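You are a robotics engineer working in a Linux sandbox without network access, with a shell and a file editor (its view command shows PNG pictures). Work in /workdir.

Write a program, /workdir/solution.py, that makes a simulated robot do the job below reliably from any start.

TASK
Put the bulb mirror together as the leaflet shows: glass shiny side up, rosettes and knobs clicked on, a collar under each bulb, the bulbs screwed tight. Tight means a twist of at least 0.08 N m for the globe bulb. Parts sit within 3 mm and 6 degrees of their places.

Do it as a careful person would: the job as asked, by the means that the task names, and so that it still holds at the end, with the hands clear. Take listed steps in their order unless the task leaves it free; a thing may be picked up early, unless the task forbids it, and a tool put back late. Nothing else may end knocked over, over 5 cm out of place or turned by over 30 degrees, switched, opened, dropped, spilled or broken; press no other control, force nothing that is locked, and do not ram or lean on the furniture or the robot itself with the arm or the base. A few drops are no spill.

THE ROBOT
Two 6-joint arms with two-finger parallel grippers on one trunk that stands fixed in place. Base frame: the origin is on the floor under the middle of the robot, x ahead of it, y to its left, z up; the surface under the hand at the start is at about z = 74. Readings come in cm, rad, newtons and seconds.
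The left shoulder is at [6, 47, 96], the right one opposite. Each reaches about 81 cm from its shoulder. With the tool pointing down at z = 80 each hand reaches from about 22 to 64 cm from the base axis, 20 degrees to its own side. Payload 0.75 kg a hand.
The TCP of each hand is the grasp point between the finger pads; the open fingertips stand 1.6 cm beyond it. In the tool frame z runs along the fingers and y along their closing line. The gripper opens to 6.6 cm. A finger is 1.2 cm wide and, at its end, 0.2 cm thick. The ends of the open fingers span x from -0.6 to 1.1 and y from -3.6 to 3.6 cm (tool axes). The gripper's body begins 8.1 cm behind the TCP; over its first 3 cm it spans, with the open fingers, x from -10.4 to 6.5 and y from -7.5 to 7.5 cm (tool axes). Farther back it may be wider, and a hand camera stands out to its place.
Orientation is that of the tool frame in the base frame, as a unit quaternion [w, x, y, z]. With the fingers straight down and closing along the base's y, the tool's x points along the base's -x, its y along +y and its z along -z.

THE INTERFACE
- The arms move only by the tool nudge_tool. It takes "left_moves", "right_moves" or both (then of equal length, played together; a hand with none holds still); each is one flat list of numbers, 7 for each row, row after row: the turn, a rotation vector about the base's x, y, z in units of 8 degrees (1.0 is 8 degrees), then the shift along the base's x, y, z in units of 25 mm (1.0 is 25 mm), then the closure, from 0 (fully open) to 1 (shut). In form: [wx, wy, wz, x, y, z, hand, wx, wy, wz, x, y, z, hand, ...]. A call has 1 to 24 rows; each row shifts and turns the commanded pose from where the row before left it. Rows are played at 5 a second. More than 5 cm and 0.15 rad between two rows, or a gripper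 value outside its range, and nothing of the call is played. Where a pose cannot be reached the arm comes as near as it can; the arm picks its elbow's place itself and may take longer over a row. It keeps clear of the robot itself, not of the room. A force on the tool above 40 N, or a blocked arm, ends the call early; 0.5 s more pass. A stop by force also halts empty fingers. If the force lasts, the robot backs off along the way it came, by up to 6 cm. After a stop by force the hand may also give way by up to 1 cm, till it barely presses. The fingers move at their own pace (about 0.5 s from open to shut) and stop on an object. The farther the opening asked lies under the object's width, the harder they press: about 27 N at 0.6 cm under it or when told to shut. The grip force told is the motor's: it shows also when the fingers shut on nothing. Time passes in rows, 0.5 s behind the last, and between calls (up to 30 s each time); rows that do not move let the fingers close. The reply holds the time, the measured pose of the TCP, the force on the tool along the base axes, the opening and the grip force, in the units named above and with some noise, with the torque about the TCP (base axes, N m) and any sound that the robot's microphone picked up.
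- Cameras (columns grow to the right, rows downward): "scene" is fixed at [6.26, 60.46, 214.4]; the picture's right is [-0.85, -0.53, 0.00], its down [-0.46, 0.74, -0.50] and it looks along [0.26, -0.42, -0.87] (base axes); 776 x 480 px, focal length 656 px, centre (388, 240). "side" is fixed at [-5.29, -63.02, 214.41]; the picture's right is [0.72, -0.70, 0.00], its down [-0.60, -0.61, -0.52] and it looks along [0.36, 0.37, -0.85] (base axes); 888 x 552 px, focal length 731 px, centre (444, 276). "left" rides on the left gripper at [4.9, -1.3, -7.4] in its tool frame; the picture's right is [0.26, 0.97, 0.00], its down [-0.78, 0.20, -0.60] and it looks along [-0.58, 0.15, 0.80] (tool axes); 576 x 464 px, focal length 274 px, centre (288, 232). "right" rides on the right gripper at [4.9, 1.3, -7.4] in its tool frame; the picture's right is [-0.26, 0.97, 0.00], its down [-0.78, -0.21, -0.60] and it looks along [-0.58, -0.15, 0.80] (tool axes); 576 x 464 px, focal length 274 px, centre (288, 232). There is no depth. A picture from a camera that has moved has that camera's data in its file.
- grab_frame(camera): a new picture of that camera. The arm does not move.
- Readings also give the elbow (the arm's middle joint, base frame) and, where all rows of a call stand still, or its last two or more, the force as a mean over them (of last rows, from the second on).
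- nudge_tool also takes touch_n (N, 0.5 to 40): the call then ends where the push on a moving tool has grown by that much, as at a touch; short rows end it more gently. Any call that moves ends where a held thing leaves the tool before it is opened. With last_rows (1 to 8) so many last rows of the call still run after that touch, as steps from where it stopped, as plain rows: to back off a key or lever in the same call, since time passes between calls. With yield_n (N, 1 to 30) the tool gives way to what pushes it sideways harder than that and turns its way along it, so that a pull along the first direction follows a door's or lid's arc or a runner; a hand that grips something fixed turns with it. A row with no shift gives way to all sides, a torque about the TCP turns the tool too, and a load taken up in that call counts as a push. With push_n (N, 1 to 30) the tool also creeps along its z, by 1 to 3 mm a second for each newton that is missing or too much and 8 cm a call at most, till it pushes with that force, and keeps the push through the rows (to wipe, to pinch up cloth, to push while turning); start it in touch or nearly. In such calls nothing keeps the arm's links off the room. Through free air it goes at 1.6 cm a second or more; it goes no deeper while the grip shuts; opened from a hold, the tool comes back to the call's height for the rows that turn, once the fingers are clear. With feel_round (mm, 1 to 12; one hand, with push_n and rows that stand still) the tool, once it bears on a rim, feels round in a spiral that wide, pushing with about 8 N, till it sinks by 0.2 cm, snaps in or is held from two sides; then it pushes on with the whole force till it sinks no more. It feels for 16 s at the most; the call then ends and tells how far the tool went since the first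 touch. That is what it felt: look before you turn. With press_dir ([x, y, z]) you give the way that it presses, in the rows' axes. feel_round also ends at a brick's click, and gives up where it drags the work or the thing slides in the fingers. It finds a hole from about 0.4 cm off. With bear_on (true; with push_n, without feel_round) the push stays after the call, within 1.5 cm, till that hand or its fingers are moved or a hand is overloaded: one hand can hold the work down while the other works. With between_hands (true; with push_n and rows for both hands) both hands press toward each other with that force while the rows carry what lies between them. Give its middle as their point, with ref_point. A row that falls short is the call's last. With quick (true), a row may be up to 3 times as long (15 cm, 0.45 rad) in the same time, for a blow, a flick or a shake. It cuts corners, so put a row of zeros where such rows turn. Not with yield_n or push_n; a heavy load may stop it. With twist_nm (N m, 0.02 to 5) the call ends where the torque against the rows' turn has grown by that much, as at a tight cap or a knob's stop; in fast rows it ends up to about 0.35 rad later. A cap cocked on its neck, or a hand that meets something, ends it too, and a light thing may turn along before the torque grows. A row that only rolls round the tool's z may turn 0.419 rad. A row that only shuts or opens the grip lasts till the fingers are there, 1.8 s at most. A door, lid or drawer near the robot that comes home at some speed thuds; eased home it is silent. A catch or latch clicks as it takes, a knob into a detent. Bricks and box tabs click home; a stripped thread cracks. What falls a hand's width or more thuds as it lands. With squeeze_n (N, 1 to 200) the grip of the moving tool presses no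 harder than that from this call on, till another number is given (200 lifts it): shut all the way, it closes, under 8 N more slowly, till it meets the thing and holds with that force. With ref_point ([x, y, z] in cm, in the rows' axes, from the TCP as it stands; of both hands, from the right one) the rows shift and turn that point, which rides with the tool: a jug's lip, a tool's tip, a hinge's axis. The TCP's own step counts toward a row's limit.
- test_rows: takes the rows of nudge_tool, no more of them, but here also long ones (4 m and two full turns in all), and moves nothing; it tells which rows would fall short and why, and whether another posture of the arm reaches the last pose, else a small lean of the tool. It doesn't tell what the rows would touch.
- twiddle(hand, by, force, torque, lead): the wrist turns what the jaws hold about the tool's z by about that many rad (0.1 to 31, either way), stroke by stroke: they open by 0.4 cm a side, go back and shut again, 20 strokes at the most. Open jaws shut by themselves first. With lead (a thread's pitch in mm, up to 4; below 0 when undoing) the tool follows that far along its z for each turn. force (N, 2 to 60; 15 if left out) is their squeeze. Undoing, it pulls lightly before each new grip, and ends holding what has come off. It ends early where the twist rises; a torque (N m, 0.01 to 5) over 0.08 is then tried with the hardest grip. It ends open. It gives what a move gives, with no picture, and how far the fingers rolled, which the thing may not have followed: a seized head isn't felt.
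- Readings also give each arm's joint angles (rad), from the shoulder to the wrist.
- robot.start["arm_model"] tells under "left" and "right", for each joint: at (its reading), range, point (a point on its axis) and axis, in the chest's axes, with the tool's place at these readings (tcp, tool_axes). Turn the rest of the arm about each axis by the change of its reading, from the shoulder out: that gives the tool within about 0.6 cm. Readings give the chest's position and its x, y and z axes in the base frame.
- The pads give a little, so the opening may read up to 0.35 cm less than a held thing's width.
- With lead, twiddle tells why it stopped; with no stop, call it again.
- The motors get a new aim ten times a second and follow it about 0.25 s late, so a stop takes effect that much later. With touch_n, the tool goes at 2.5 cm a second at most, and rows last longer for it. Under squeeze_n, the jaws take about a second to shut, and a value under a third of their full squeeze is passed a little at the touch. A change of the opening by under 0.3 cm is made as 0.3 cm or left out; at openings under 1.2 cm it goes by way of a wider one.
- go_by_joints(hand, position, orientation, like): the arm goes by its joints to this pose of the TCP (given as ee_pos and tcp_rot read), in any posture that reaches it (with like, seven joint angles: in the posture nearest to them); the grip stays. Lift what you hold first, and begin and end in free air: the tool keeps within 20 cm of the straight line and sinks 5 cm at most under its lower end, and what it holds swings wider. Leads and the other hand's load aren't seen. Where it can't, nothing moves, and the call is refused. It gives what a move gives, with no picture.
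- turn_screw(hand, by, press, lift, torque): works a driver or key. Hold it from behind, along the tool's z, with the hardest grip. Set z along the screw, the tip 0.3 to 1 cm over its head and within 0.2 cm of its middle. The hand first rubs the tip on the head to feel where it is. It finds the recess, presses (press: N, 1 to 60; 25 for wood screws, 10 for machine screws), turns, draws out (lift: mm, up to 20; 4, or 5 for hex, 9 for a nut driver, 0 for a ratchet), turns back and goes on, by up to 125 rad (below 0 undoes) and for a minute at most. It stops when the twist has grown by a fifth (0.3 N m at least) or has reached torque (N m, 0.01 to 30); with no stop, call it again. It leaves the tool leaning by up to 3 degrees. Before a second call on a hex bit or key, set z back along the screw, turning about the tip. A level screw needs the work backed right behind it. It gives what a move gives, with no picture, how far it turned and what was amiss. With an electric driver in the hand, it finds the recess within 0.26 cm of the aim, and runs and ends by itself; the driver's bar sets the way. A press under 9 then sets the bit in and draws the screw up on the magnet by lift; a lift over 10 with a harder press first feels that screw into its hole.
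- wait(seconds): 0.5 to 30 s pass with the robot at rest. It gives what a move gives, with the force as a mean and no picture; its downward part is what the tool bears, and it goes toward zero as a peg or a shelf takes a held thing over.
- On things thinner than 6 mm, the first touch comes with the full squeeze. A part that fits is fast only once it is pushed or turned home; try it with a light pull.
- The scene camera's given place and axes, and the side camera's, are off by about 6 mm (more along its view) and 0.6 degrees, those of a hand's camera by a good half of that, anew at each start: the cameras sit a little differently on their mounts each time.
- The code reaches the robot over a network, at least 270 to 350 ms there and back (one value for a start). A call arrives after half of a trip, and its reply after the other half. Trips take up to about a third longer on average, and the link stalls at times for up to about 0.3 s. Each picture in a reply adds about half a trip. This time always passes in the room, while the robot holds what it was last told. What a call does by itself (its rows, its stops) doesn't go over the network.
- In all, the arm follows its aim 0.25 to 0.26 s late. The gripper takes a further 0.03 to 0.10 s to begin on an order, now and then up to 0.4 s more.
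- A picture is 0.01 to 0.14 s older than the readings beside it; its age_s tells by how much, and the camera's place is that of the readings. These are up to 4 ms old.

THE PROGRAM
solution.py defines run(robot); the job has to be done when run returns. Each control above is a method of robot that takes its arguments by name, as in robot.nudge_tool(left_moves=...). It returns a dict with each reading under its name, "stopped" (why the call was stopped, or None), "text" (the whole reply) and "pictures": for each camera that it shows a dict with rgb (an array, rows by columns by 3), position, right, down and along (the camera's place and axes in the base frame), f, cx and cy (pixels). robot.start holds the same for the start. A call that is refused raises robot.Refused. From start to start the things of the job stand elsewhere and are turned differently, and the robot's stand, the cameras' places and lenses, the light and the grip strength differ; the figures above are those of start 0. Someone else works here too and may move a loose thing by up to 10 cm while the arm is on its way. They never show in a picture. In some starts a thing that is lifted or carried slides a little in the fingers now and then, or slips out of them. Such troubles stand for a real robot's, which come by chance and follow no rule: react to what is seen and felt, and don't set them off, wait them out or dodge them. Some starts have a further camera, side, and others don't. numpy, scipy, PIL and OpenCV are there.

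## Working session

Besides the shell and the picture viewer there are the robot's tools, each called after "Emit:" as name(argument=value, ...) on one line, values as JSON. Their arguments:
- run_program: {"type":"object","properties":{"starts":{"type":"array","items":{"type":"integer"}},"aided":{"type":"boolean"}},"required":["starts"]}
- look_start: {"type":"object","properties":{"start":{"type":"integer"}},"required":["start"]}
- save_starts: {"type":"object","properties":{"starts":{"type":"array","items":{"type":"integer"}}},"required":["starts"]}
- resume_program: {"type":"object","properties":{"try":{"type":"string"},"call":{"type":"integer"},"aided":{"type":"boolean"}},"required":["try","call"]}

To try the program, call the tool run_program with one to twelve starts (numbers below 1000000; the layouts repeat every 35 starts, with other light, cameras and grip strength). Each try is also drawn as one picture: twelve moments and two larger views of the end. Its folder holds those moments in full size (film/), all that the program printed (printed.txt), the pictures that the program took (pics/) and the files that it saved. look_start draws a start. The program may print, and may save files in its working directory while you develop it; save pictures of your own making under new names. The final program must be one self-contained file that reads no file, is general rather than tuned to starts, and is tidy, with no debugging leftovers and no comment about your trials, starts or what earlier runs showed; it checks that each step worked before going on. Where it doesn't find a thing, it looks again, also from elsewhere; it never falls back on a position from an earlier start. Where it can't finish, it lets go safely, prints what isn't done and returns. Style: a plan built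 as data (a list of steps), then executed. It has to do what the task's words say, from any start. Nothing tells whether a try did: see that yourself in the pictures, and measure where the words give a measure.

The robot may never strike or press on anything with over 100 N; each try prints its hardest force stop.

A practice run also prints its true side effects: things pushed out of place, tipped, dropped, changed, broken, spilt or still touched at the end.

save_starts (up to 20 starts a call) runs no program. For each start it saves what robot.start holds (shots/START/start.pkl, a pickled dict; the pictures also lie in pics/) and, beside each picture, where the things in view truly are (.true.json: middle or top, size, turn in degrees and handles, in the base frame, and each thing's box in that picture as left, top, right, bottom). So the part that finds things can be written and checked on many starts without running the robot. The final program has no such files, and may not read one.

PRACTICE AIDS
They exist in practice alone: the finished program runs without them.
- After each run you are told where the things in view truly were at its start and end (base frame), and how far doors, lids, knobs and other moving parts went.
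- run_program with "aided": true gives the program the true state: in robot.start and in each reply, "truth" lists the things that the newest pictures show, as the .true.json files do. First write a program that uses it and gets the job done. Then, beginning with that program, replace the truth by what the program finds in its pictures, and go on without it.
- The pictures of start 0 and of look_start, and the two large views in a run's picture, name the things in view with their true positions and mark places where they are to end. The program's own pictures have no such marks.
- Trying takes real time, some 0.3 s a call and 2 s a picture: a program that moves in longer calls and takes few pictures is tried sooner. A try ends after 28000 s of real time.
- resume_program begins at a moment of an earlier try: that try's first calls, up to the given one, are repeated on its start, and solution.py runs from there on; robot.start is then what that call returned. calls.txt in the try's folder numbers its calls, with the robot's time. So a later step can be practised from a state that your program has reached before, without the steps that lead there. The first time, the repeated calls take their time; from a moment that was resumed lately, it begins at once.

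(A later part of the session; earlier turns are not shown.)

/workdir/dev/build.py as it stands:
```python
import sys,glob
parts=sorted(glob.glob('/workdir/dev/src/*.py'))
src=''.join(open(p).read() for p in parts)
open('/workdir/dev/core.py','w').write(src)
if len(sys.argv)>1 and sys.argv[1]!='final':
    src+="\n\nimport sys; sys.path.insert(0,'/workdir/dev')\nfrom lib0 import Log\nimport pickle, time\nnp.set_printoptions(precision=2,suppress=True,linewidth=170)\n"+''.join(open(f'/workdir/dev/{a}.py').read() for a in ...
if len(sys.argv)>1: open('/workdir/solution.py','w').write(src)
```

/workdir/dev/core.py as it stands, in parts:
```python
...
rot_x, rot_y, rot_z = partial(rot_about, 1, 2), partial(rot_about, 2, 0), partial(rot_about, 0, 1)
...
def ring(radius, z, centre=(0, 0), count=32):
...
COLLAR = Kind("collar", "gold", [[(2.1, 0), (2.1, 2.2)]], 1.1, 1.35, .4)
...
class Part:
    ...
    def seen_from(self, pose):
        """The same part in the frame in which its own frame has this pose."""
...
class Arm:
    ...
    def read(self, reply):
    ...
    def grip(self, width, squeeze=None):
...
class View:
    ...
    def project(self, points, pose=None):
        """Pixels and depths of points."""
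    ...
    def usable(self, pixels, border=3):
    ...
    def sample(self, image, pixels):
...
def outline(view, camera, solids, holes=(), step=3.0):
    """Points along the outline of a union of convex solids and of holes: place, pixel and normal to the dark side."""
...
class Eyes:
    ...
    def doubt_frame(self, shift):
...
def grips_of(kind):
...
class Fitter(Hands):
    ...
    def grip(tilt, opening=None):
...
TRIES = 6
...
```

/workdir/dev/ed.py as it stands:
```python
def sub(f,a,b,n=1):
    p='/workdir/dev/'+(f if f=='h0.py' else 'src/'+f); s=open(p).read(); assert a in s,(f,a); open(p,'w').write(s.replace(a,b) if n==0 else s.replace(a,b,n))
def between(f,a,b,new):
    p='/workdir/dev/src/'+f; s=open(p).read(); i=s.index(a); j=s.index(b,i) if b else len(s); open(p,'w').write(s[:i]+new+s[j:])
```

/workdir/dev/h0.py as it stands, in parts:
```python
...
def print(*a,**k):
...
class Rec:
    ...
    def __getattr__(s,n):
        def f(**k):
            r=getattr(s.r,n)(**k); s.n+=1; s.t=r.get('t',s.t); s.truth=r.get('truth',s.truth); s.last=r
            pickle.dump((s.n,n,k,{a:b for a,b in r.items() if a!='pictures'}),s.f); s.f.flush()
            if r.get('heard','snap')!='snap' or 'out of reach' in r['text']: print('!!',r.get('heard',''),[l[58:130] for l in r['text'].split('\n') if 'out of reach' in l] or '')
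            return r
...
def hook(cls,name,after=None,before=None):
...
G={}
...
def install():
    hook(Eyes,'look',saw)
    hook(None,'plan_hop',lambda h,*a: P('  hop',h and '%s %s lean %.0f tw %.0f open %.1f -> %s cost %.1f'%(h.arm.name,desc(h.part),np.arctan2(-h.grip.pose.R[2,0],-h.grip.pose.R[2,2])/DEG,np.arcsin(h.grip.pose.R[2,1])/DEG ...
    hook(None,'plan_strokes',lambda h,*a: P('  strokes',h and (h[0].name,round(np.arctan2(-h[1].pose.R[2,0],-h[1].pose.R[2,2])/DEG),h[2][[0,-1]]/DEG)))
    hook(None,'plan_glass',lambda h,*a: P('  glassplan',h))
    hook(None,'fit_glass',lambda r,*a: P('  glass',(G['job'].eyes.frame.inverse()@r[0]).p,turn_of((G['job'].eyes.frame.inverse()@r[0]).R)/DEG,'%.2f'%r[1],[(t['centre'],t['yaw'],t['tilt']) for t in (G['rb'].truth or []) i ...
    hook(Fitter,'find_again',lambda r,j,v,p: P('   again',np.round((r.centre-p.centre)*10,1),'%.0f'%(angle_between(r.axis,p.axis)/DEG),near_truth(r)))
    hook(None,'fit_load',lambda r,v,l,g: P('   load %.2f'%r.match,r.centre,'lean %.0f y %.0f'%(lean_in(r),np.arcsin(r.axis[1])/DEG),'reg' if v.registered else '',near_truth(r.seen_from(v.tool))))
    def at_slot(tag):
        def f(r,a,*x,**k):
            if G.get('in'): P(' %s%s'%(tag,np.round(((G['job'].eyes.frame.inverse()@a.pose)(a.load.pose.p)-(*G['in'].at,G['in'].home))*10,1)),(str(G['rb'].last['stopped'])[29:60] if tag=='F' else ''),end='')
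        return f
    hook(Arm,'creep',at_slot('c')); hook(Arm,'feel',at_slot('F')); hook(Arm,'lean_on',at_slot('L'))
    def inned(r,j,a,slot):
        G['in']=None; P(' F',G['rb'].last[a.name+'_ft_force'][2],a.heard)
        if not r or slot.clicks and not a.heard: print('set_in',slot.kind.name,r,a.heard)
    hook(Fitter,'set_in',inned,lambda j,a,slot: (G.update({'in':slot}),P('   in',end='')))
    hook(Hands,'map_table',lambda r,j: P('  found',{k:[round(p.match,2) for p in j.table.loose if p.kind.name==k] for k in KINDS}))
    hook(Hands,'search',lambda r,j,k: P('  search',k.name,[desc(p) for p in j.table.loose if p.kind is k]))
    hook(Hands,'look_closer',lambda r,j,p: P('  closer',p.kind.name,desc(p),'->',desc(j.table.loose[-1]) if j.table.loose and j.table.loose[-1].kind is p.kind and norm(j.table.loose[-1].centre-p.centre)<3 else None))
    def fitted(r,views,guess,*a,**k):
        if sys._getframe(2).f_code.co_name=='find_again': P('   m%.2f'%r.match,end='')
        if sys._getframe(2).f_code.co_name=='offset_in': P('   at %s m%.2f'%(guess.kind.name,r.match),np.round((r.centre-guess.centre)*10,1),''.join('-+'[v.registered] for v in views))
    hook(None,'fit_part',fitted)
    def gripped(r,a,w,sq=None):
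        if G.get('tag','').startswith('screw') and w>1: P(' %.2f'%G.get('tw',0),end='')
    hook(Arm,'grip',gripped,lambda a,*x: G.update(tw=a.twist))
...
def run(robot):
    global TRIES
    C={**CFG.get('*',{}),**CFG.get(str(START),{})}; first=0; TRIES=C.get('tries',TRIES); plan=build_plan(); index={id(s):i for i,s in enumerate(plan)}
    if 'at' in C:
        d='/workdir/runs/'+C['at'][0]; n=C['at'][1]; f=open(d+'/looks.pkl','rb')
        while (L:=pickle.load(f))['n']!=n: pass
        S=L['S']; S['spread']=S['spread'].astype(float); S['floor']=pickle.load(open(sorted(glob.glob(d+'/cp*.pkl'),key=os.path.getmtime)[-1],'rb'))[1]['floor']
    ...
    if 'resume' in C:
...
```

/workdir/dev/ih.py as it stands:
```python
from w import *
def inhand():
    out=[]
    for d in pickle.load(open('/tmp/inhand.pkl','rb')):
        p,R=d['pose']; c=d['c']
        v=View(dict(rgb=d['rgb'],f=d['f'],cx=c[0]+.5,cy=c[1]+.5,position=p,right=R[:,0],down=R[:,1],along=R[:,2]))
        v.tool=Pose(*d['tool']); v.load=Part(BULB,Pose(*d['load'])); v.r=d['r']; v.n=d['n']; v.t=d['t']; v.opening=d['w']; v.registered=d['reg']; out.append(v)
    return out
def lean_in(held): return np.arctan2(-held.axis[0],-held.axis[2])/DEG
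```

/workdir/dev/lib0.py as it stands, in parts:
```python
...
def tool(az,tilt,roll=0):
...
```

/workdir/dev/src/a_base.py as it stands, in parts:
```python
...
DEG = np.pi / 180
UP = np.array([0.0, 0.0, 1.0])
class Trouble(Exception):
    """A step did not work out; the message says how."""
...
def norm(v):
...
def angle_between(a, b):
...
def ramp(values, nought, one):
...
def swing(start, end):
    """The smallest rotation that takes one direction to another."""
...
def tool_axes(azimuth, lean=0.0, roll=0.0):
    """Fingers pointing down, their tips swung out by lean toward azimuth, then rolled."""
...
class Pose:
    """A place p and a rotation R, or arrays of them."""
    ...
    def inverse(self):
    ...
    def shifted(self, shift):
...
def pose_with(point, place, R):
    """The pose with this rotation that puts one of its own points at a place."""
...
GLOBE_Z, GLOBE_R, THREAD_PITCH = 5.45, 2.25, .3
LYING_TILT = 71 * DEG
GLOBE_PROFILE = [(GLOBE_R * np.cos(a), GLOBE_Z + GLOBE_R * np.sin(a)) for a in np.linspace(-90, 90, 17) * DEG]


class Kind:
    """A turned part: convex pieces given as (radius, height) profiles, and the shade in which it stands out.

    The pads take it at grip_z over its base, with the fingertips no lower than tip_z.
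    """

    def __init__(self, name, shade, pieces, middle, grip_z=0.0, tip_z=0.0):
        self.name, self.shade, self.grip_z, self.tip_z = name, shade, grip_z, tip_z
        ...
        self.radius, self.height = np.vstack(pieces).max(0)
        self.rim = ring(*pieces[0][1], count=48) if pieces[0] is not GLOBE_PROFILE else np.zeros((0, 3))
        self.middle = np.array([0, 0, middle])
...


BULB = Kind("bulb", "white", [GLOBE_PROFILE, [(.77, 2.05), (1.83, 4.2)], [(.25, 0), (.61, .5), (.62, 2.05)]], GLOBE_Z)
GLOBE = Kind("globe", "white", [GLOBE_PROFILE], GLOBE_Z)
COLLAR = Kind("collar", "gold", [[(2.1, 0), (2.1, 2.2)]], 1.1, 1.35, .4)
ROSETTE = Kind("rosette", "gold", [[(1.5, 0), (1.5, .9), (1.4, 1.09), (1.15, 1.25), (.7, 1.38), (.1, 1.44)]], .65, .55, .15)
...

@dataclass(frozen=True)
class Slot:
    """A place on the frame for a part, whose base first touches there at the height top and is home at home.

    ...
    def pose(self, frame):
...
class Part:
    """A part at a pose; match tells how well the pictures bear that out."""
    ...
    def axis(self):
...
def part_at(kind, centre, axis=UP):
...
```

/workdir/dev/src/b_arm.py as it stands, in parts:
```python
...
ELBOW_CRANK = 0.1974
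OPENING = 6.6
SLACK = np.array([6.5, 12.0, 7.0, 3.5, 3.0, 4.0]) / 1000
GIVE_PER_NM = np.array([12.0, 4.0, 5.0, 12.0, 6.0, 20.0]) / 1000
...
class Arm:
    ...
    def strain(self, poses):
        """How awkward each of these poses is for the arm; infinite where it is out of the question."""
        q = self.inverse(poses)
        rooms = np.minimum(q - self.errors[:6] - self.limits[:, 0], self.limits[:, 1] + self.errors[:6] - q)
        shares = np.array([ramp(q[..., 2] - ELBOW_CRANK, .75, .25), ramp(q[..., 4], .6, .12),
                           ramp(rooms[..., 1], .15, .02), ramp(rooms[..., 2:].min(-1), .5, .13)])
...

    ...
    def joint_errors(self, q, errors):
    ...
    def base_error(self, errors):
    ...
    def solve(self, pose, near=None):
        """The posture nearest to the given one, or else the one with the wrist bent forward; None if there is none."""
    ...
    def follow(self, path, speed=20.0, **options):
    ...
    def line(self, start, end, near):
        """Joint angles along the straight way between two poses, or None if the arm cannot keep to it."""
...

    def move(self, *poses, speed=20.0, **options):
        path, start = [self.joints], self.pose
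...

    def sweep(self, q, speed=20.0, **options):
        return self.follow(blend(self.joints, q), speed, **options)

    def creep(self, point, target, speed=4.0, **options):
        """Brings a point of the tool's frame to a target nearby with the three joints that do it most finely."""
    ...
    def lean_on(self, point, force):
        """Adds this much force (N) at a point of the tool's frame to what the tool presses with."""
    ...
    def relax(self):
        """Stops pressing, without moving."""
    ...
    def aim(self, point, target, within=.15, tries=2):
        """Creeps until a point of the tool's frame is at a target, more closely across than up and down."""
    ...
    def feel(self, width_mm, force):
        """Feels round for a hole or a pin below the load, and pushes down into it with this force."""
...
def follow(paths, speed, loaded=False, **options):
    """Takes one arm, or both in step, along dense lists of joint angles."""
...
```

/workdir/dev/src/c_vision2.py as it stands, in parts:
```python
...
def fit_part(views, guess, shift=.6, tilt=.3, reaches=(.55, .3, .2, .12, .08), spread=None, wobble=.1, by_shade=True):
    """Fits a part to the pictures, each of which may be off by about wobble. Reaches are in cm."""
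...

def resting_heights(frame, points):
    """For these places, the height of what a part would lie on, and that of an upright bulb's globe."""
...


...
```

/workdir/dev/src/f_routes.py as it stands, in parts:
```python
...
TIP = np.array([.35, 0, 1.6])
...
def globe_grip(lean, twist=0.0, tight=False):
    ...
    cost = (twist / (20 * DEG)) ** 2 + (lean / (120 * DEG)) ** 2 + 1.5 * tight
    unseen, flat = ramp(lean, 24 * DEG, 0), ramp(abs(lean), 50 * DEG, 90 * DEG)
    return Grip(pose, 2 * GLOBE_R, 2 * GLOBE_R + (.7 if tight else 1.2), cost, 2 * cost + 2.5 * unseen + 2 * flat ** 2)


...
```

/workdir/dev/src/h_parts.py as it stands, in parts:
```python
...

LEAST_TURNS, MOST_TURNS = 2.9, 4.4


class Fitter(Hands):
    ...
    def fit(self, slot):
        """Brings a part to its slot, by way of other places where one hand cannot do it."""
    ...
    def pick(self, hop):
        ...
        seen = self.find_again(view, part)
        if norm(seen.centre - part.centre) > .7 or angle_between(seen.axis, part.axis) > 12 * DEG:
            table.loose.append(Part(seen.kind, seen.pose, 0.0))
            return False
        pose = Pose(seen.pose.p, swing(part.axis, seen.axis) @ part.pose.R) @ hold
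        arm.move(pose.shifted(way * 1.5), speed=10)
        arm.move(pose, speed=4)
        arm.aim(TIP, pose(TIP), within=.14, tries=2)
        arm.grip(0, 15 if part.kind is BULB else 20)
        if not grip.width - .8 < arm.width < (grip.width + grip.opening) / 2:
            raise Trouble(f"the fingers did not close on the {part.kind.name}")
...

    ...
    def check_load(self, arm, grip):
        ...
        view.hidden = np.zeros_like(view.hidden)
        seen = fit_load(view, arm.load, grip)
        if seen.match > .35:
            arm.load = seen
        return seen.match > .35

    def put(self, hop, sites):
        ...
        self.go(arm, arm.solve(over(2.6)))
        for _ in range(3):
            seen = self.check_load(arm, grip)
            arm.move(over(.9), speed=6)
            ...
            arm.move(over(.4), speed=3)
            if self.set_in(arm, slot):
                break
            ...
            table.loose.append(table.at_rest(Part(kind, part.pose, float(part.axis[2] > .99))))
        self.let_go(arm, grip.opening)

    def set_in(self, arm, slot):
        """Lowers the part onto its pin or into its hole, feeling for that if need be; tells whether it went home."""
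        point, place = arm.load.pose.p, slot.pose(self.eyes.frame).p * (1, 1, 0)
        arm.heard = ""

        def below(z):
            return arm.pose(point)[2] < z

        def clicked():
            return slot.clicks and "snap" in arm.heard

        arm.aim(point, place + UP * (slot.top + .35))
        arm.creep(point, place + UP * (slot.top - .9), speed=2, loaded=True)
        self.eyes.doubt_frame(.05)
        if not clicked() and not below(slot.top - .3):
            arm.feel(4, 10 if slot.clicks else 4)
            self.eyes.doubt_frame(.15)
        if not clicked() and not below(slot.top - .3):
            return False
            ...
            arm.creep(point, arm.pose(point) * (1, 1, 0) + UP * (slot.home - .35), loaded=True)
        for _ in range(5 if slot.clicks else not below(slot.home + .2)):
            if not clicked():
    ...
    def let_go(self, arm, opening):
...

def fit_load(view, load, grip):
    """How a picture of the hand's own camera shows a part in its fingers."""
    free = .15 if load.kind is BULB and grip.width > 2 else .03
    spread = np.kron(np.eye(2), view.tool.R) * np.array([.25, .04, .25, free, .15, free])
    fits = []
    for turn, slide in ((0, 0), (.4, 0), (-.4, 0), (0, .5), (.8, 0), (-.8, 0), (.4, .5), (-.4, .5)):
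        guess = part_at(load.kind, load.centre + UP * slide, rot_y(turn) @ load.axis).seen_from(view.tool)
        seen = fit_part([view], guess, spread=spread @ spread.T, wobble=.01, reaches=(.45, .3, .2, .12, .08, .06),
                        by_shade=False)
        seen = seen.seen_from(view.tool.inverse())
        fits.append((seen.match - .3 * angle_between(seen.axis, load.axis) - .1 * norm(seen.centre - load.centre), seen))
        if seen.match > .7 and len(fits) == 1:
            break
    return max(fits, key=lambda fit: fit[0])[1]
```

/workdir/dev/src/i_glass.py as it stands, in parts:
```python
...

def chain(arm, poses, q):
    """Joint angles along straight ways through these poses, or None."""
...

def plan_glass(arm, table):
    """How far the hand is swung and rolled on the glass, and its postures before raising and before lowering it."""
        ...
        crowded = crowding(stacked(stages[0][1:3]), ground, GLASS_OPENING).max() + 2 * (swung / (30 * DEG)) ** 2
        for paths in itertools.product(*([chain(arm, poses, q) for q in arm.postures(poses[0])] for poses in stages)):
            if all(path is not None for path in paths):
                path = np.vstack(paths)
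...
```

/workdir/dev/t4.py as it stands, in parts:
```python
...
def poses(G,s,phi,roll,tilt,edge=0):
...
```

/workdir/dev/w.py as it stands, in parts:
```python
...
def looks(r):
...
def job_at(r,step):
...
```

View /workdir/v/a.png

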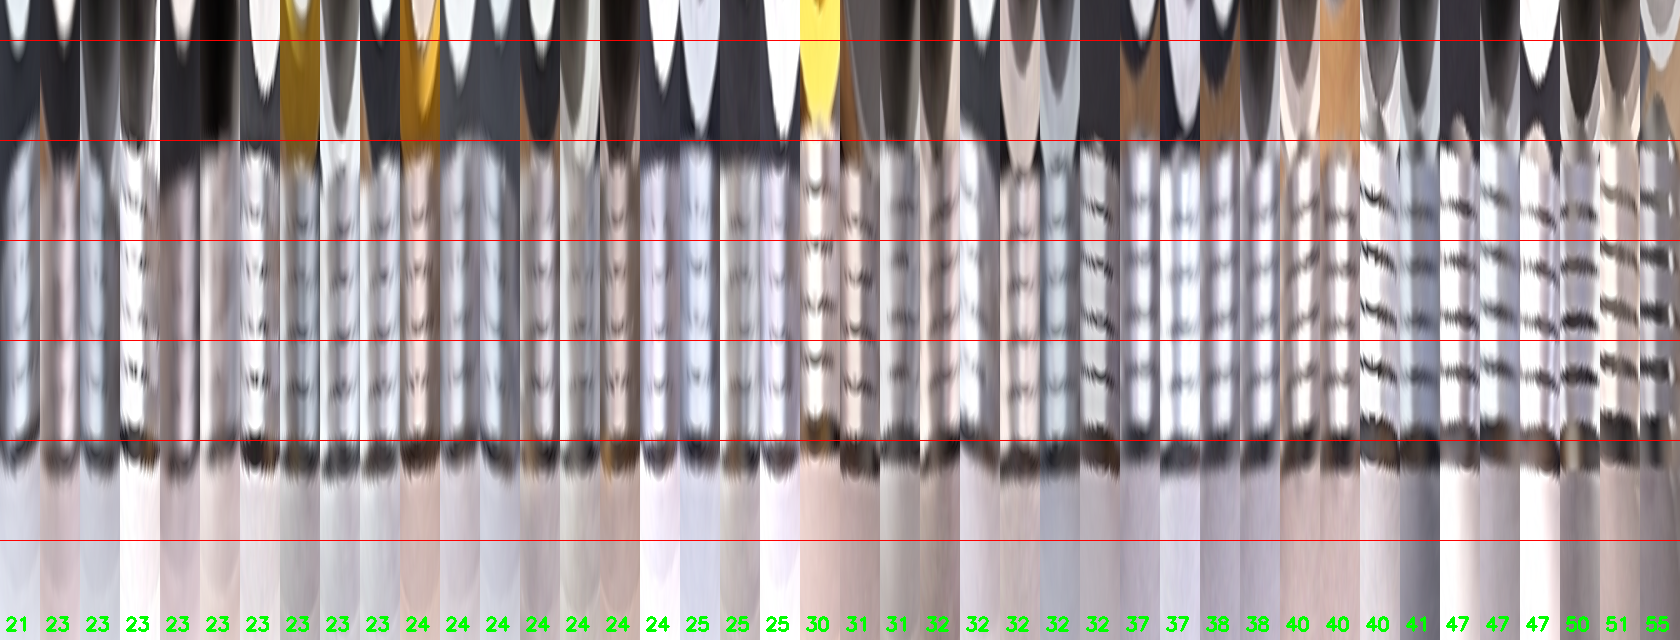

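```bash
cd /workdir/dev; cat > /tmp/e.py <<'E'
from ed import *
sub('a_base.py','''BULB = Kind("bulb", "white", [GLOBE_PROFILE, [(.77, 2.05), (1.83, 4.2)], [(.25, 0), (.61, .5), (.62, 2.05)]], GLOBE_Z)''',
'''BULB = Kind("bulb", "white", [GLOBE_PROFILE, [(.69, 2.15), (1.69, 4.1)], [(.25, 0), (.68, .58), (.68, 2.15)]], GLOBE_Z)''')
sub('c_vision2.py','''def resting_heights(''','''def neck_evidence(view, centre, axes):
    """How well a near picture shows a bulb's neck along each of these axes: its thread's grooves and its sides."""
    side = np.cross(centre - view.pose.p, axes)
    side /= np.linalg.norm(side, axis=1, keepdims=True) + 1e-9
    front = np.cross(side, axes)

    def colours(heights, radii, azimuths):
        heights, radii, azimuths = (np.reshape(a, (-1, 1)) for a in np.broadcast_arrays(heights, radii, azimuths))
        points = centre + (heights - GLOBE_Z) * axes[:, None] \\
            + radii * (np.cos(azimuths) * front[:, None] + np.sin(azimuths) * side[:, None])
        rays, to_globe, pixels = points - view.pose.p, centre - view.pose.p, view.project(points)[0]
        lengths = np.linalg.norm(rays, axis=-1)
        covered = (rays @ to_globe / lengths > np.sqrt(to_globe @ to_globe - GLOBE_R ** 2)) & (lengths > norm(to_globe) - 1)
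        return view.sample(view.colour, pixels), view.usable(pixels) & ~covered

    evidence, across = np.zeros(len(axes)), np.array([-45, -22, 0, 22, 45]) * DEG
    for height, half, weight in ((2.06, .22, 3), *((.85 + .277 * k, .14, .5) for k in range(4))):
        (dark, seen), (lower, _), (upper, clear) = (colours(height + step, .68, across) for step in (0, -half, half))
        depth = 1 - dark.sum(2) / (np.minimum(lower.sum(2), upper.sum(2)) + 1)
        evidence += weight * ((np.tanh(np.maximum(depth, -.1) / .3) - .1) * (seen & clear)).mean(1)
    heights, radii = np.array([(.8, .68), (1.1, .68), (1.4, .68), (1.7, .68), (2.5, .89), (2.9, 1.1), (3.3, 1.31)]).T
    (inner, seen), (outer, _) = (colours(heights, radii + step, [[-90 * DEG], [90 * DEG]]) for step in (-.07, .07))
    return evidence + 2.5 * ((np.tanh(np.linalg.norm(inner - outer, axis=2) / 70) - .25) * seen).mean(1)


def resting_heights(''')
E
PYTHONPATH=. python3 /tmp/e.py; python3 build.py; cat > q13.py <<'E'
from ih import *
import time
def est(v):
    load=v.load; spread=np.kron(np.eye(2),v.tool.R)*np.array([.25,.04,.25,.001,.001,.001])
    g=fit_part([v],Part(GLOBE,v.tool@load.pose),spread=spread@spread.T,wobble=.01,reaches=(.45,.3,.2,.12,.08,.06),by_shade=False)
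    best=load.axis
    for ys,xs in ((np.arange(-70,71,1.),np.arange(-16,17,2.)),(np.arange(-2,2.1,.25),np.arange(-2.5,2.6,.5))):
        y,x=[a.ravel()*DEG for a in np.meshgrid(ys,xs)]
        lean,tw=np.arctan2(best[0],best[2]),np.arcsin(best[1])
        axes=np.column_stack([np.sin(lean+y)*np.cos(tw+x),np.sin(tw+x),np.cos(lean+y)*np.cos(tw+x)])
        e=neck_evidence(v,g.centre,axes@v.tool.R.T); i=e.argmax(); best=axes[i]
    return part_at(BULB,v.tool.inverse()(g.centre),best),e[i],g.match
if __name__=='__main__':
  V=inhand(); R=[]; t0=time.time()
  for v in V:
    if v.opening<4: continue
    p,e,m=est(v); tilt=angle_between(v.tool.R@p.axis,UP)/DEG; R.append((v.r,v.n,lean_in(v.load),lean_in(p),np.arcsin(p.axis[1])/DEG,e,m,tilt,v.t['tilt'],v.registered))
  print((time.time()-t0)/len(R))
  bad=[r for r in R if abs(r[7]-r[8])>2.5]; print(len(R),len(bad))
  for r in bad: print('%s %d prior %.0f lean %.0f y %.0f e %.2f m %.2f tilt %.0f true %d %s'%r)
  E=np.array([r[5] for r in R if r not in bad]); print(np.percentile(E,[0,2,10,50,90]), np.percentile([r[6] for r in R],[0,2,10,50]))
E
python3 q13.py
```

```text
0.07614441398236392
278 48
24_35 558 prior 64 lean 80 y -13 e 1.18 m 0.56 tilt 75 true 71 False
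26_35 129 prior 96 lean 94 y 20 e 2.12 m 0.51 tilt 84 true 81 False
26_35 131 prior 82 lean 145 y 30 e 1.53 m 0.55 tilt 126 true 76 False
26_35 163 prior 88 lean 79 y 10 e 0.82 m 0.52 tilt 63 true 72 False
26_35 165 prior 73 lean 93 y 5 e 1.49 m 0.56 tilt 89 true 85 False
26_35 200 prior 88 lean 88 y -11 e 1.22 m 0.52 tilt 75 true 72 False
26_35 202 prior 77 lean 86 y -9 e 0.83 m 0.55 tilt 80 true 76 False
26_35 237 prior 104 lean 89 y 3 e 2.51 m 0.54 tilt 79 true 90 False
26_35 239 prior 80 lean 89 y 3 e 2.23 m 0.53 tilt 81 true 91 False
26_36 97 prior 24 lean 47 y -2 e 1.56 m 0.74 tilt 23 true 2 True
26_36 99 prior 23 lean 57 y -6 e 1.89 m 0.81 tilt 35 true 0 True
26_36 116 prior -89 lean -92 y -2 e 0.42 m 0.88 tilt 74 true 71 False
26_36 132 prior 40 lean 105 y 7 e 1.20 m 0.69 tilt 135 true 71 False
26_38 95 prior 24 lean 86 y 6 e 2.30 m 0.81 tilt 63 true 1 True
26_38 133 prior 64 lean 110 y 8 e 0.10 m 0.85 tilt 156 true 2 True
26_38 136 prior 14 lean -57 y -17 e 0.00 m 0.91 tilt 73 true 57 True
26_38 138 prior -10 lean 17 y -12 e 0.24 m 0.94 tilt 30 true 34 True
26_38 209 prior 24 lean 90 y 8 e 2.07 m 0.84 tilt 66 true 1 True
26_38 211 prior 24 lean 88 y 8 e 1.58 m 0.84 tilt 64 true 1 True
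26_38 213 prior 23 lean 64 y 6 e 1.88 m 0.75 tilt 41 true 1 True
26_38 295 prior 72 lean 59 y 28 e 0.58 m 0.51 tilt 66 true 71 False
26_38 297 prior 73 lean 120 y 38 e 0.91 m 0.23 tilt 45 true 2 False
27_38 80 prior 24 lean 77 y -12 e 1.39 m 0.83 tilt 52 true 2 True
27_38 238 prior 24 lean 93 y 10 e 2.72 m 0.78 tilt 67 true 2 True
27_38 310 prior 72 lean 143 y 31 e 1.17 m 0.50 tilt 129 true 71 False
27_38 349 prior 24 lean 88 y 4 e 2.20 m 0.82 tilt 65 true 1 True
27_38 428 prior -40 lean -60 y -1 e 0.01 m 0.92 tilt 98 true 72 False
27_38 431 prior -40 lean -67 y 29 e 0.12 m 0.90 tilt 92 true 71 False
27_43 84 prior 11 lean 79 y -2 e 0.90 m 0.68 tilt 69 true 61 True
27_43 169 prior -48 lean -111 y 16 e 0.84 m 0.93 tilt 135 true 72 False
27_43 171 prior -51 lean 13 y -5 e 0.28 m 0.94 tilt 64 true 4 True
27_43 173 prior -54 lean 11 y -12 e 0.19 m 1.00 tilt 64 true 8 True
27_43 179 prior -57 lean -87 y -15 e 0.42 m 0.92 tilt 31 true 20 True
27_43 181 prior -57 lean -84 y -18 e 0.65 m 0.90 tilt 29 true 20 True
27_43 266 prior 32 lean 41 y 10 e 0.60 m 0.81 tilt 77 true 72 False
27_43 476 prior 16 lean 19 y 6 e 0.14 m 0.87 tilt 64 true 71 False
27_43 478 prior 16 lean 61 y 25 e 1.86 m 0.91 tilt 41 true 2 True
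27_43 480 prior 17 lean 40 y 24 e 1.79 m 0.91 tilt 22 true 1 True
27_43 585 prior 64 lean 114 y -10 e 1.54 m 0.56 tilt 137 true 63 False
27_46 254 prior 112 lean 88 y 4 e 2.87 m 0.51 tilt 47 true 70 False
27_46 256 prior 114 lean 88 y 3 e 2.81 m 0.55 tilt 47 true 69 False
27_46 291 prior 72 lean 70 y -14 e 1.92 m 0.32 tilt 14 true 22 False
27_46 293 prior 67 lean 89 y 1 e 1.85 m 0.44 tilt 22 true 27 False
27_57 88 prior 10 lean 77 y -4 e 1.55 m 0.67 tilt 68 true 62 False
27_57 90 prior -9 lean 60 y 1 e 1.02 m 0.71 tilt 69 true 81 False
27_57 307 prior 104 lean 152 y 31 e 2.34 m 0.46 tilt 111 true 71 False
27_57 309 prior 95 lean 149 y 30 e 1.10 m 0.18 tilt 114 true 65 False
27_64 209 prior 58 lean 78 y 45 e 0.92 m 0.62 tilt 84 true 81 False
[0.1  1.06 1.78 3.46 5.21] [0.18 0.35 0.47 0.63]
```

```bash
cd /workdir/dev; cat > /tmp/e.py <<'E'
from ed import *
sub('c_vision2.py','''(dark, seen), (lower, _), (upper, clear) =''','''(dark, seen), (lower, _), (upper, _) =''')
sub('c_vision2.py','''- .1) * (seen & clear)).mean(1)''','''- .1) * seen).mean(1)''')
between('h_parts.py','def fit_load(',None,'') if 0 else None
s=open('src/h_parts.py').read(); s=s[:s.index('def fit_load(')]
s+='''def fit_load(view, load, grip):
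    """How a picture of the hand's own camera shows a part in its fingers."""
    def fitted(guess, lean, twist):
        spread = np.kron(np.eye(2), view.tool.R) * np.array([.25, .04, .25, twist, lean, twist])
        seen = fit_part([view], guess.seen_from(view.tool), spread=spread @ spread.T, wobble=.01,
                        reaches=(.45, .3, .2, .12, .08, .06), by_shade=False)
        return seen.seen_from(view.tool.inverse())

    def best_of(guesses, lean, twist):
        fits = []
        for guess in guesses:
            fits.append(fitted(guess, lean, twist))
            if fits[0].match > .7:
                break
        return max(fits, key=lambda fit: fit.match - .3 * angle_between(fit.axis, load.axis) - .1 * norm(fit.centre - load.centre))

    if load.kind is not BULB or grip.width < 2:
        return best_of([part_at(load.kind, load.centre + UP * slide, rot_y(turn) @ load.axis)
                        for slide in (0, .5) for turn in (0, .4, -.4)], .08, .01)
    seen = best_of([part_at(BULB, load.centre + slide, load.axis) for slide in ((0, 0, 0), (0, 0, .6), (-.6, 0, 0), (.6, 0, 0))], .001, .001)
    for reach in (60 * DEG, 3 * DEG):
        turns = np.linspace(-reach, reach, 61)[:, None], np.linspace(-1, 1, 21) * min(reach, 20 * DEG)
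        lean, twist = np.arctan2(seen.axis[0], seen.axis[2]) + turns[0], np.arcsin(seen.axis[1]) + turns[1]
        axes = (rot_y(lean) @ rot_x(-twist))[..., 2].reshape(-1, 3)
        change = np.arccos(np.clip(axes @ load.axis, -1, 1))
        scores = neck_evidence(view, view.tool(seen.centre), axes @ view.tool.R.T) + 1.8 / (1 + (change / (7 * DEG)) ** 2) - .5 * change
        seen = fitted(part_at(BULB, seen.centre, axes[scores.argmax()]), .001, .001)
    return seen
'''
open('src/h_parts.py','w').write(s)
E
PYTHONPATH=. python3 /tmp/e.py; python3 build.py; cat > q13.py <<'E'
from ih import *
import time
V=inhand(); R=[]; t0=time.time(); prev=None; G=grips_of(BULB)[0]
for v in V:
    if v.opening<4: continue
    if prev is not None and prev[0]==v.r and v.n-prev[1]<7: v.load=prev[2]
    p=fit_load(v,v.load,G); prev=(v.r,v.n,p); s=p.seen_from(v.tool); e=neck_evidence(v,s.centre,s.axis[None])[0]
    tilt=angle_between(s.axis,UP)/DEG; R.append((v.r,v.n,lean_in(v.load),lean_in(p),np.arcsin(p.axis[1])/DEG,e,p.match,tilt,v.t['tilt'],v.registered))
print((time.time()-t0)/len(R))
bad=[r for r in R if abs(r[7]-r[8])>2.5]; print(len(R),len(bad))
for r in bad: print('%s %d prior %.0f lean %.0f y %.0f e %.2f m %.2f tilt %.0f true %d %s'%r)
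for lo,hi in ((-100,12),(12,28),(28,44),(44,58),(58,75),(75,130)):
    Q=[r for r in R if lo<r[3]<=hi and r not in bad]; print(lo,hi,len(Q),np.percentile([r[5] for r in Q],[0,10,50]), np.percentile([r[6] for r in Q],[0,10,50]),np.std([r[7]-r[8] for r in Q]))
E
python3 q13.py
```

```text
0.18203432868710526
278 21
24_35 558 prior 64 lean 63 y -7 e 0.22 m 0.54 tilt 57 true 71 False
26_35 200 prior 88 lean 89 y -11 e 0.98 m 0.49 tilt 76 true 72 False
26_35 202 prior 89 lean 87 y -9 e 0.83 m 0.56 tilt 82 true 76 False
26_38 133 prior 64 lean 64 y 0 e -1.33 m 0.28 tilt 109 true 2 True
26_38 136 prior 64 lean 64 y -1 e -1.13 m 0.32 tilt 50 true 57 True
26_38 138 prior 64 lean 63 y -0 e -1.21 m 0.32 tilt 73 true 34 True
26_38 297 prior 72 lean 77 y 21 e 5.55 m 0.59 tilt 5 true 2 False
27_43 84 prior 11 lean 10 y 2 e -0.26 m 0.54 tilt 1 true 61 True
27_43 179 prior -48 lean -48 y 0 e 0.00 m 0.90 tilt 10 true 20 True
27_43 181 prior -48 lean -48 y 0 e 0.00 m 0.89 tilt 11 true 20 True
27_43 359 prior 72 lean 73 y -19 e 1.47 m 0.51 tilt 66 true 70 False
27_43 361 prior 73 lean 74 y -20 e 5.24 m 0.58 tilt 9 true 12 False
27_43 363 prior 74 lean 73 y -20 e 5.45 m 0.59 tilt 2 true 5 False
27_46 220 prior 63 lean 60 y 1 e 3.70 m 0.46 tilt 6 true 2 False
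27_46 283 prior 64 lean 73 y 2 e 5.66 m 0.58 tilt 14 true 19 False
27_46 285 prior 73 lean 73 y 2 e 5.71 m 0.59 tilt 2 true 6 False
27_46 291 prior 73 lean 72 y 3 e 0.04 m 0.38 tilt 3 true 22 False
27_46 293 prior 72 lean 72 y 4 e 0.68 m 0.48 tilt 5 true 27 False
27_57 88 prior 24 lean 76 y -4 e 1.29 m 0.54 tilt 68 true 62 False
27_57 90 prior 76 lean 76 y -2 e 0.28 m 0.51 tilt 86 true 81 False
27_64 209 prior 74 lean 78 y 45 e 0.68 m 0.66 tilt 84 true 81 False
-100 12 7 [0. 0. 0.] [0.8  0.82 0.92] 0.3851629109202494
12 28 81 [-0.2   1.2   2.47] [0.58 0.65 0.74] 0.5894370884269432
28 44 77 [0.43 1.3  3.87] [0.54 0.6  0.7 ] 0.47995514185483384
44 58 70 [1.3  2.36 4.66] [0.57 0.6  0.68] 0.7600383519723578
58 75 11 [-0.14  0.48  2.09] [0.53 0.56 0.62] 0.6558538737943186
75 130 11 [-0.21  0.34  1.46] [0.45 0.49 0.54] 1.273997911059126
```

```bash
cd /workdir/dev; cat > q14.py <<'E'
from ih import *
import glob
D=[]
for d in sorted(glob.glob('/workdir/runs/02[3-7]_start*')):
    r=d.split('/')[-1]; prev=None
    for v in looks(r):
        if v.load and v.load.kind is not BULB:
            if prev is None or v.n-prev[0]>6: prev=(v.n,v.load)
            prev=(v.n,prev[1]); v.load=prev[1]; v.hidden[:]=False; D.append(v)
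def ev(name,kind):
    R=[]
    for v in D:
        if name in v.load.kind.name:
            k=Kind(v.load.kind.name,v.load.kind.shade,*kind[:2]); 
            if kind[2] is not None: k.rim=ring(*kind[2],count=48) if kind[2] else np.zeros((0,3))
            l=Part(k,v.load.pose); s=fit_load(v,l,grips_of(COLLAR)[0]); R.append((lean_in(s)-lean_in(l),np.arcsin(s.axis[1])/DEG,*((s.pose.p-l.pose.p)*10),s.match))
    print(name,kind[0],kind[2],len(R),np.round(np.mean(R,0),2),np.round(np.std(R,0),2))
ev('knob',([[(1.39,0),(1.39,1.8)]],.9,None))
for r,c in ((1.39,.1),(1.37,.1),(1.37,.14),(1.35,.1)):
    for rim in ((r,1.8-c),(r-c,1.8),()):
        ev('knob',([[(r,0),(r,1.8-c),(r-c,1.8)]],.9,rim))
ev('collar',([[(2.1,0),(2.1,2.2)]],1.1,None))
ev('rosette',([[(1.5, 0), (1.5, .9), (1.4, 1.09), (1.15, 1.25), (.7, 1.38), (.1, 1.44)]], .65,None))
E
python3 q14.py
```

```text
knob [[(1.39, 0), (1.39, 1.8)]] None 30 [ 3.27  0.3   0.44  0.12 -0.21  0.77] [2.53 0.28 0.96 0.12 1.   0.08]
knob [[(1.39, 0), (1.39, 1.7), (1.2899999999999998, 1.8)]] (1.39, 1.7) 30 [ 3.48  0.35  0.77  0.02 -1.39  0.77] [2.78 0.34 0.88 0.12 0.93 0.08]
knob [[(1.39, 0), (1.39, 1.7), (1.2899999999999998, 1.8)]] (1.2899999999999998, 1.8) 30 [ 1.87  0.22  0.56  0.03 -1.25  0.79] [2.07 0.42 0.81 0.12 0.84 0.07]
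knob [[(1.39, 0), (1.39, 1.7), (1.2899999999999998, 1.8)]] () 30 [ 0.96  0.19  0.54  0.03 -1.34  0.81] [1.87 0.25 0.8  0.12 0.86 0.06]
knob [[(1.37, 0), (1.37, 1.7), (1.27, 1.8)]] (1.37, 1.7) 30 [ 3.77  0.33  1.28 -0.09 -2.25  0.77] [2.77 0.32 0.93 0.12 0.98 0.08]
knob [[(1.37, 0), (1.37, 1.7), (1.27, 1.8)]] (1.27, 1.8) 30 [ 1.62  0.17  0.99 -0.08 -2.07  0.79] [1.68 0.4  0.83 0.14 0.89 0.07]
knob [[(1.37, 0), (1.37, 1.7), (1.27, 1.8)]] () 30 [ 1.    0.17  0.99 -0.07 -2.14  0.81] [1.87 0.24 0.8  0.13 0.94 0.07]
knob [[(1.37, 0), (1.37, 1.6600000000000001), (1.23, 1.8)]] (1.37, 1.6600000000000001) 30 [ 3.71  0.36  1.43 -0.14 -2.78  0.77] [2.93 0.33 0.93 0.13 0.95 0.08]
knob [[(1.37, 0), (1.37, 1.6600000000000001), (1.23, 1.8)]] (1.23, 1.8) 30 [ 0.51 -0.03  1.21 -0.15 -2.87  0.79] [1.26 0.35 0.77 0.13 0.74 0.07]
knob [[(1.37, 0), (1.37, 1.6600000000000001), (1.23, 1.8)]] () 30 [ 1.04  0.19  1.16 -0.12 -2.69  0.81] [1.8  0.25 0.79 0.12 0.87 0.06]
knob [[(1.35, 0), (1.35, 1.7), (1.25, 1.8)]] (1.35, 1.7) 30 [ 3.14  0.34  1.6  -0.17 -3.03  0.78] [4.08 0.33 1.33 0.14 1.07 0.08]
knob [[(1.35, 0), (1.35, 1.7), (1.25, 1.8)]] (1.25, 1.8) 30 [ 1.51  0.09  1.47 -0.17 -2.9   0.8 ] [1.6  0.35 0.8  0.15 0.88 0.08]
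knob [[(1.35, 0), (1.35, 1.7), (1.25, 1.8)]] () 30 [ 0.42  0.16  1.23 -0.16 -2.86  0.82] [3.57 0.26 1.49 0.17 1.08 0.06]
collar [[(2.1, 0), (2.1, 2.2)]] None 22 [-1.15  0.23 -1.23  0.14  1.64  0.81] [1.89 0.31 0.73 0.14 1.34 0.06]
rosette [[(1.5, 0), (1.5, 0.9), (1.4, 1.09), (1.15, 1.25), (0.7, 1.38), (0.1, 1.44)]] None 14 [ 2.24 -0.06  0.44  0.12 -0.08  0.86] [1.15 0.19 0.27 0.06 0.51 0.07]
```

```bash
cd /workdir/dev; sed -i '/^ev(/d; /^for r,c in/,+2d' q14.py; cat >> q14.py <<'E'
for r,c,H in ((1.40,.14,1.8),(1.42,.14,1.8),(1.42,.17,1.8),(1.40,.14,1.9),(1.42,.14,1.9),(1.42,.17,1.9),(1.41,.15,2.0)):
    ev('knob',([[(r,0),(r,H-c),(r-c,H)]],.9,(r-c,H)))
E
python3 q14.py | cut -d']' -f3-
```

```text
 (1.2599999999999998, 1.8) 30 [ 0.87  0.07  0.49  0.03 -1.53  0.79] [1.37 0.39 0.81 0.12 0.72 0.07]
 (1.2799999999999998, 1.8) 30 [ 1.24  0.12  0.03  0.13 -0.65  0.78] [1.33 0.4  0.82 0.11 0.72 0.06]
 (1.25, 1.8) 30 [ 0.29 -0.02  0.2   0.06 -1.29  0.76] [1.28 0.4  0.78 0.12 0.67 0.07]
 (1.2599999999999998, 1.9) 30 [ 0.38 -0.08  0.12  0.13 -0.27  0.8 ] [1.23 0.35 0.83 0.12 0.8  0.08]
 (1.2799999999999998, 1.9) 30 [ 0.55 -0.03 -0.37  0.25  0.6   0.8 ] [1.28 0.37 0.81 0.12 0.75 0.07]
 (1.25, 1.9) 30 [-0.34 -0.15 -0.21  0.17 -0.    0.8 ] [1.16 0.35 0.81 0.13 0.75 0.08]
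 (1.26, 2.0) 30 [-0.51 -0.17 -0.51  0.25  1.26  0.79] [1.12 0.29 0.84 0.15 0.85 0.08]
```

```bash
cd /workdir/dev; cat > /tmp/e.py <<'E'
from ed import *
sub('a_base.py','''    The pads take it at grip_z over its base, with the fingertips no lower than tip_z.
    """

    def __init__(self, name, shade, pieces, middle, grip_z=0.0, tip_z=0.0):''','''    Its rim is an edge that shows inside its outline. The pads take it at grip_z over its base,
    with the fingertips no lower than tip_z.
    """

    def __init__(self, name, shade, pieces, middle, rim=None, grip_z=0.0, tip_z=0.0):''')
sub('a_base.py','''ring(*pieces[0][1], count=48) if pieces[0] is not GLOBE_PROFILE else np.zeros((0, 3))''','''ring(*rim, count=48) if rim else np.zeros((0, 3))''')
between('a_base.py','COLLAR = Kind(','\n\n@dataclass(frozen=True)','''COLLAR = Kind("collar", "gold", [[(2.1, 0), (2.1, 2.2)]], 1.1, (2.1, 2.2), 1.35, .4)
ROSETTE = Kind("rosette", "gold", [ROSETTE_PROFILE], .65, (1.5, .9), .55, .15)
WHITE_KNOB = Kind("white knob", "white", [KNOB_PROFILE], .95, KNOB_PROFILE[-1], 1.1, .45)
ORANGE_KNOB = Kind("orange knob", "orange", [KNOB_PROFILE], .95, KNOB_PROFILE[-1], 1.1, .45)
STAND = Kind("stand", "brown", [[(1.38, 0), (1.38, 1.8)]], .9, (1.38, 1.8))
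''')
sub('a_base.py','''for a in np.linspace(-90, 90, 17) * DEG]
''','''for a in np.linspace(-90, 90, 17) * DEG]
ROSETTE_PROFILE = [(1.5, 0), (1.5, .9), (1.4, 1.09), (1.15, 1.25), (.7, 1.38), (.1, 1.44)]
KNOB_PROFILE = [(1.4, 0), (1.4, 1.76), (1.26, 1.9)]
''')
# exact reach in the planner
sub('b_arm.py','''        q = self.inverse(poses)
        rooms = np.minimum(q - self.errors[:6] - self.limits[:, 0], self.limits[:, 1] + self.errors[:6] - q)
''','''        q = self.inverse(self.base_error(self.errors).inverse() @ poses)
        readings = q - self.joint_errors(STRETCHED, self.errors)
        rooms = np.minimum(readings - self.limits[:, 0], self.limits[:, 1] - readings)
''')
sub('b_arm.py','''OPENING = 6.6
''','''STRETCHED = np.array([0, 1.15, .6, 0, .5, 0])
OPENING = 6.6
''')
sub('f_routes.py','''    unseen, flat = ramp(lean, 24 * DEG, 0), ramp(abs(lean), 50 * DEG, 90 * DEG)
''','''    unseen, flat = ramp(lean, 32 * DEG, 8 * DEG), ramp(abs(lean), 52 * DEG, 76 * DEG)
''')
sub('f_routes.py','2 * cost + 2.5 * unseen + 2 * flat ** 2)','2 * cost + 5 * unseen + 5 * flat)')
sub('h_parts.py','''        if norm(seen.centre - part.centre) > .7 or angle_between(seen.axis, part.axis) > 12 * DEG:
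            table.loose.append(Part(seen.kind, seen.pose, 0.0))
            return False
        pose = Pose(seen.pose.p, swing(part.axis, seen.axis) @ part.pose.R) @ hold
''','''        pose = Pose(seen.pose.p, swing(part.axis, seen.axis) @ part.pose.R) @ hold
        elsewhere = norm(seen.centre - part.centre) > .7 or angle_between(seen.axis, part.axis) > 12 * DEG
        if elsewhere or not chain(arm, [arm.pose, pose.shifted(way * 1.5), pose], arm.joints):
            table.loose.append(Part(seen.kind, seen.pose, float(not elsewhere)))
            return False
''')
s=open('src/i_glass.py').read(); a=s.index('def chain('); b=s.index('def plan_glass('); s=s[:a]+s[b:]
s=s.replace('[chain(arm, poses, q) for q','[arm.chain(poses, q) for q').replace('if all(path is not None for path in paths):','if all(paths):'); open('src/i_glass.py','w').write(s)
sub('h_parts.py','not chain(arm, [arm.pose,','not arm.chain([arm.pose,')
between('b_arm.py','    def move(self, *poses','    def sweep(','''    def chain(self, poses, q):
        """Joint angles from q along straight ways through these poses, or None."""
        path = [q]
        for start, end in zip(poses, poses[1:]):
            piece = self.line(start, end, path[-1])
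            if piece is None:
                return None
            path += piece
        return path

    def move(self, *poses, speed=20.0, **options):
        path = self.chain([self.pose, *poses], self.joints)
        if path is None:
            raise Trouble(f"the {self.name} arm cannot reach {np.round(poses[-1].p)}")
        return self.follow(path[1:], speed, **options)

''')
sub('h_parts.py','''        seen = fit_load(view, arm.load, grip)
        if seen.match > .35:
            arm.load = seen
        return seen.match > .35
''','''        seen = fit_load(view, arm.load, grip)
        if seen.match > .35:
            arm.load = seen
        return seen.match > .35
''')
sub('h_parts.py','''        seen = fitted(part_at(BULB, seen.centre, axes[scores.argmax()]), .001, .001)
''','''        seen = fitted(part_at(BULB, seen.centre, axes[scores.argmax()]), .001, .001)
        seen.match *= evidence[scores.argmax()] > -.2
''')
sub('h_parts.py','''        scores = neck_evidence(view, view.tool(seen.centre), axes @ view.tool.R.T) + 1.8''','''        evidence = neck_evidence(view, view.tool(seen.centre), axes @ view.tool.R.T)
        scores = evidence + 1.8''')
sub('h_parts.py','''        for _ in range(3):
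            seen = self.check_load''','''        for attempt in range(3):
            seen = self.check_load''')
sub('h_parts.py','if self.set_in(arm, slot):','if self.set_in(arm, slot, feeling=kind is not BULB or attempt == 2):')
sub('h_parts.py','''        self.let_go(arm, grip.opening)

    def set_in(self, arm, slot):
        """Lowers the part onto its pin or into its hole, feeling for that if need be; tells whether it went home."""''','''        self.let_go(arm, grip.opening)
        if slot and slot.clicks and "snap" not in arm.heard:
            self.press_home(arm, slot)

    def press_home(self, arm, slot):
        """Presses with the shut fingers on a part that sits on its pin but has not clicked."""
        top = slot.pose(self.eyes.frame)(UP * slot.kind.height)
        arm.grip(0)
        arm.move(pose_with(TIP, top + UP * 1.0, arm.pose.R), speed=5)
        arm.aim(TIP, top + UP * .6)
        arm.creep(TIP, top - UP * .2, loaded=True)
        for _ in range(8):
            if "snap" not in arm.heard:
                arm.lean_on(TIP, -UP * 4)
        self.eyes.doubt_frame(.1)
        arm.relax()
        arm.move(arm.pose.shifted(UP * 4), speed=6)

    def set_in(self, arm, slot, feeling):
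        """Lowers the part onto its pin or into its hole, feeling for that if need be; tells whether it went home."""''')
sub('h_parts.py','''        if not clicked() and not below(slot.top - .3):
            arm.feel(''','''        if feeling and not clicked() and not below(slot.top - .3):
            arm.feel(''')
sub('h_parts.py','range(5 if slot.clicks else','range(PUSHES if slot.clicks else')
sub('h_parts.py','LEAST_TURNS, MOST_TURNS = 2.9, 4.4','LEAST_TURNS, MOST_TURNS = 2.9, 4.4\nPUSHES = 5')
E
PYTHONPATH=. python3 /tmp/e.py; python3 - <<'E'
s=open('/workdir/dev/h0.py').read()
s=s.replace("def inned(r,j,a,slot):","def inned(r,j,a,slot,**k):").replace("hook(Fitter,'set_in',inned,lambda j,a,slot: ","hook(Fitter,'press_home',lambda r,j,a,s: print('pressed',s.kind.name,a.heard,[round(x[2]) for x in G['F'][-9:]]))\n    hook(Fitter,'set_in',inned,lambda j,a,slot,**k: ")
s=s.replace("s.last=r\n","s.last=r\n            if 'left_moves' in k: G['F']=G.get('F',[])[-12:]+[r['left_ft_force']]\n")
s=s.replace("    global TRIES\n","    global TRIES,PUSHES\n").replace("TRIES=C.get('tries',TRIES);","TRIES=C.get('tries',TRIES); PUSHES=C.get('pushes',PUSHES);")
open('/workdir/dev/h0.py','w').write(s)
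E
python3 build.py; python3 -c "
from w import *
j=job_at('27_57',26); q=j.right.solve(Pose((72,-20,77.5),tool_axes(20*DEG,45*DEG))); print(q)"; python3 - <<'E'
import json
k=list(range(3,28))
json.dump({"*":{"tries":3,"skip":k},"73":{"pushes":0},"99":{"pushes":0}},open('/workdir/dev/cfg.json','w'))
E
cd ..; python3 dev/build.py h0
```

```text
[ 0.4   1.13  0.85 -0.09  0.35  0.1 ]
```

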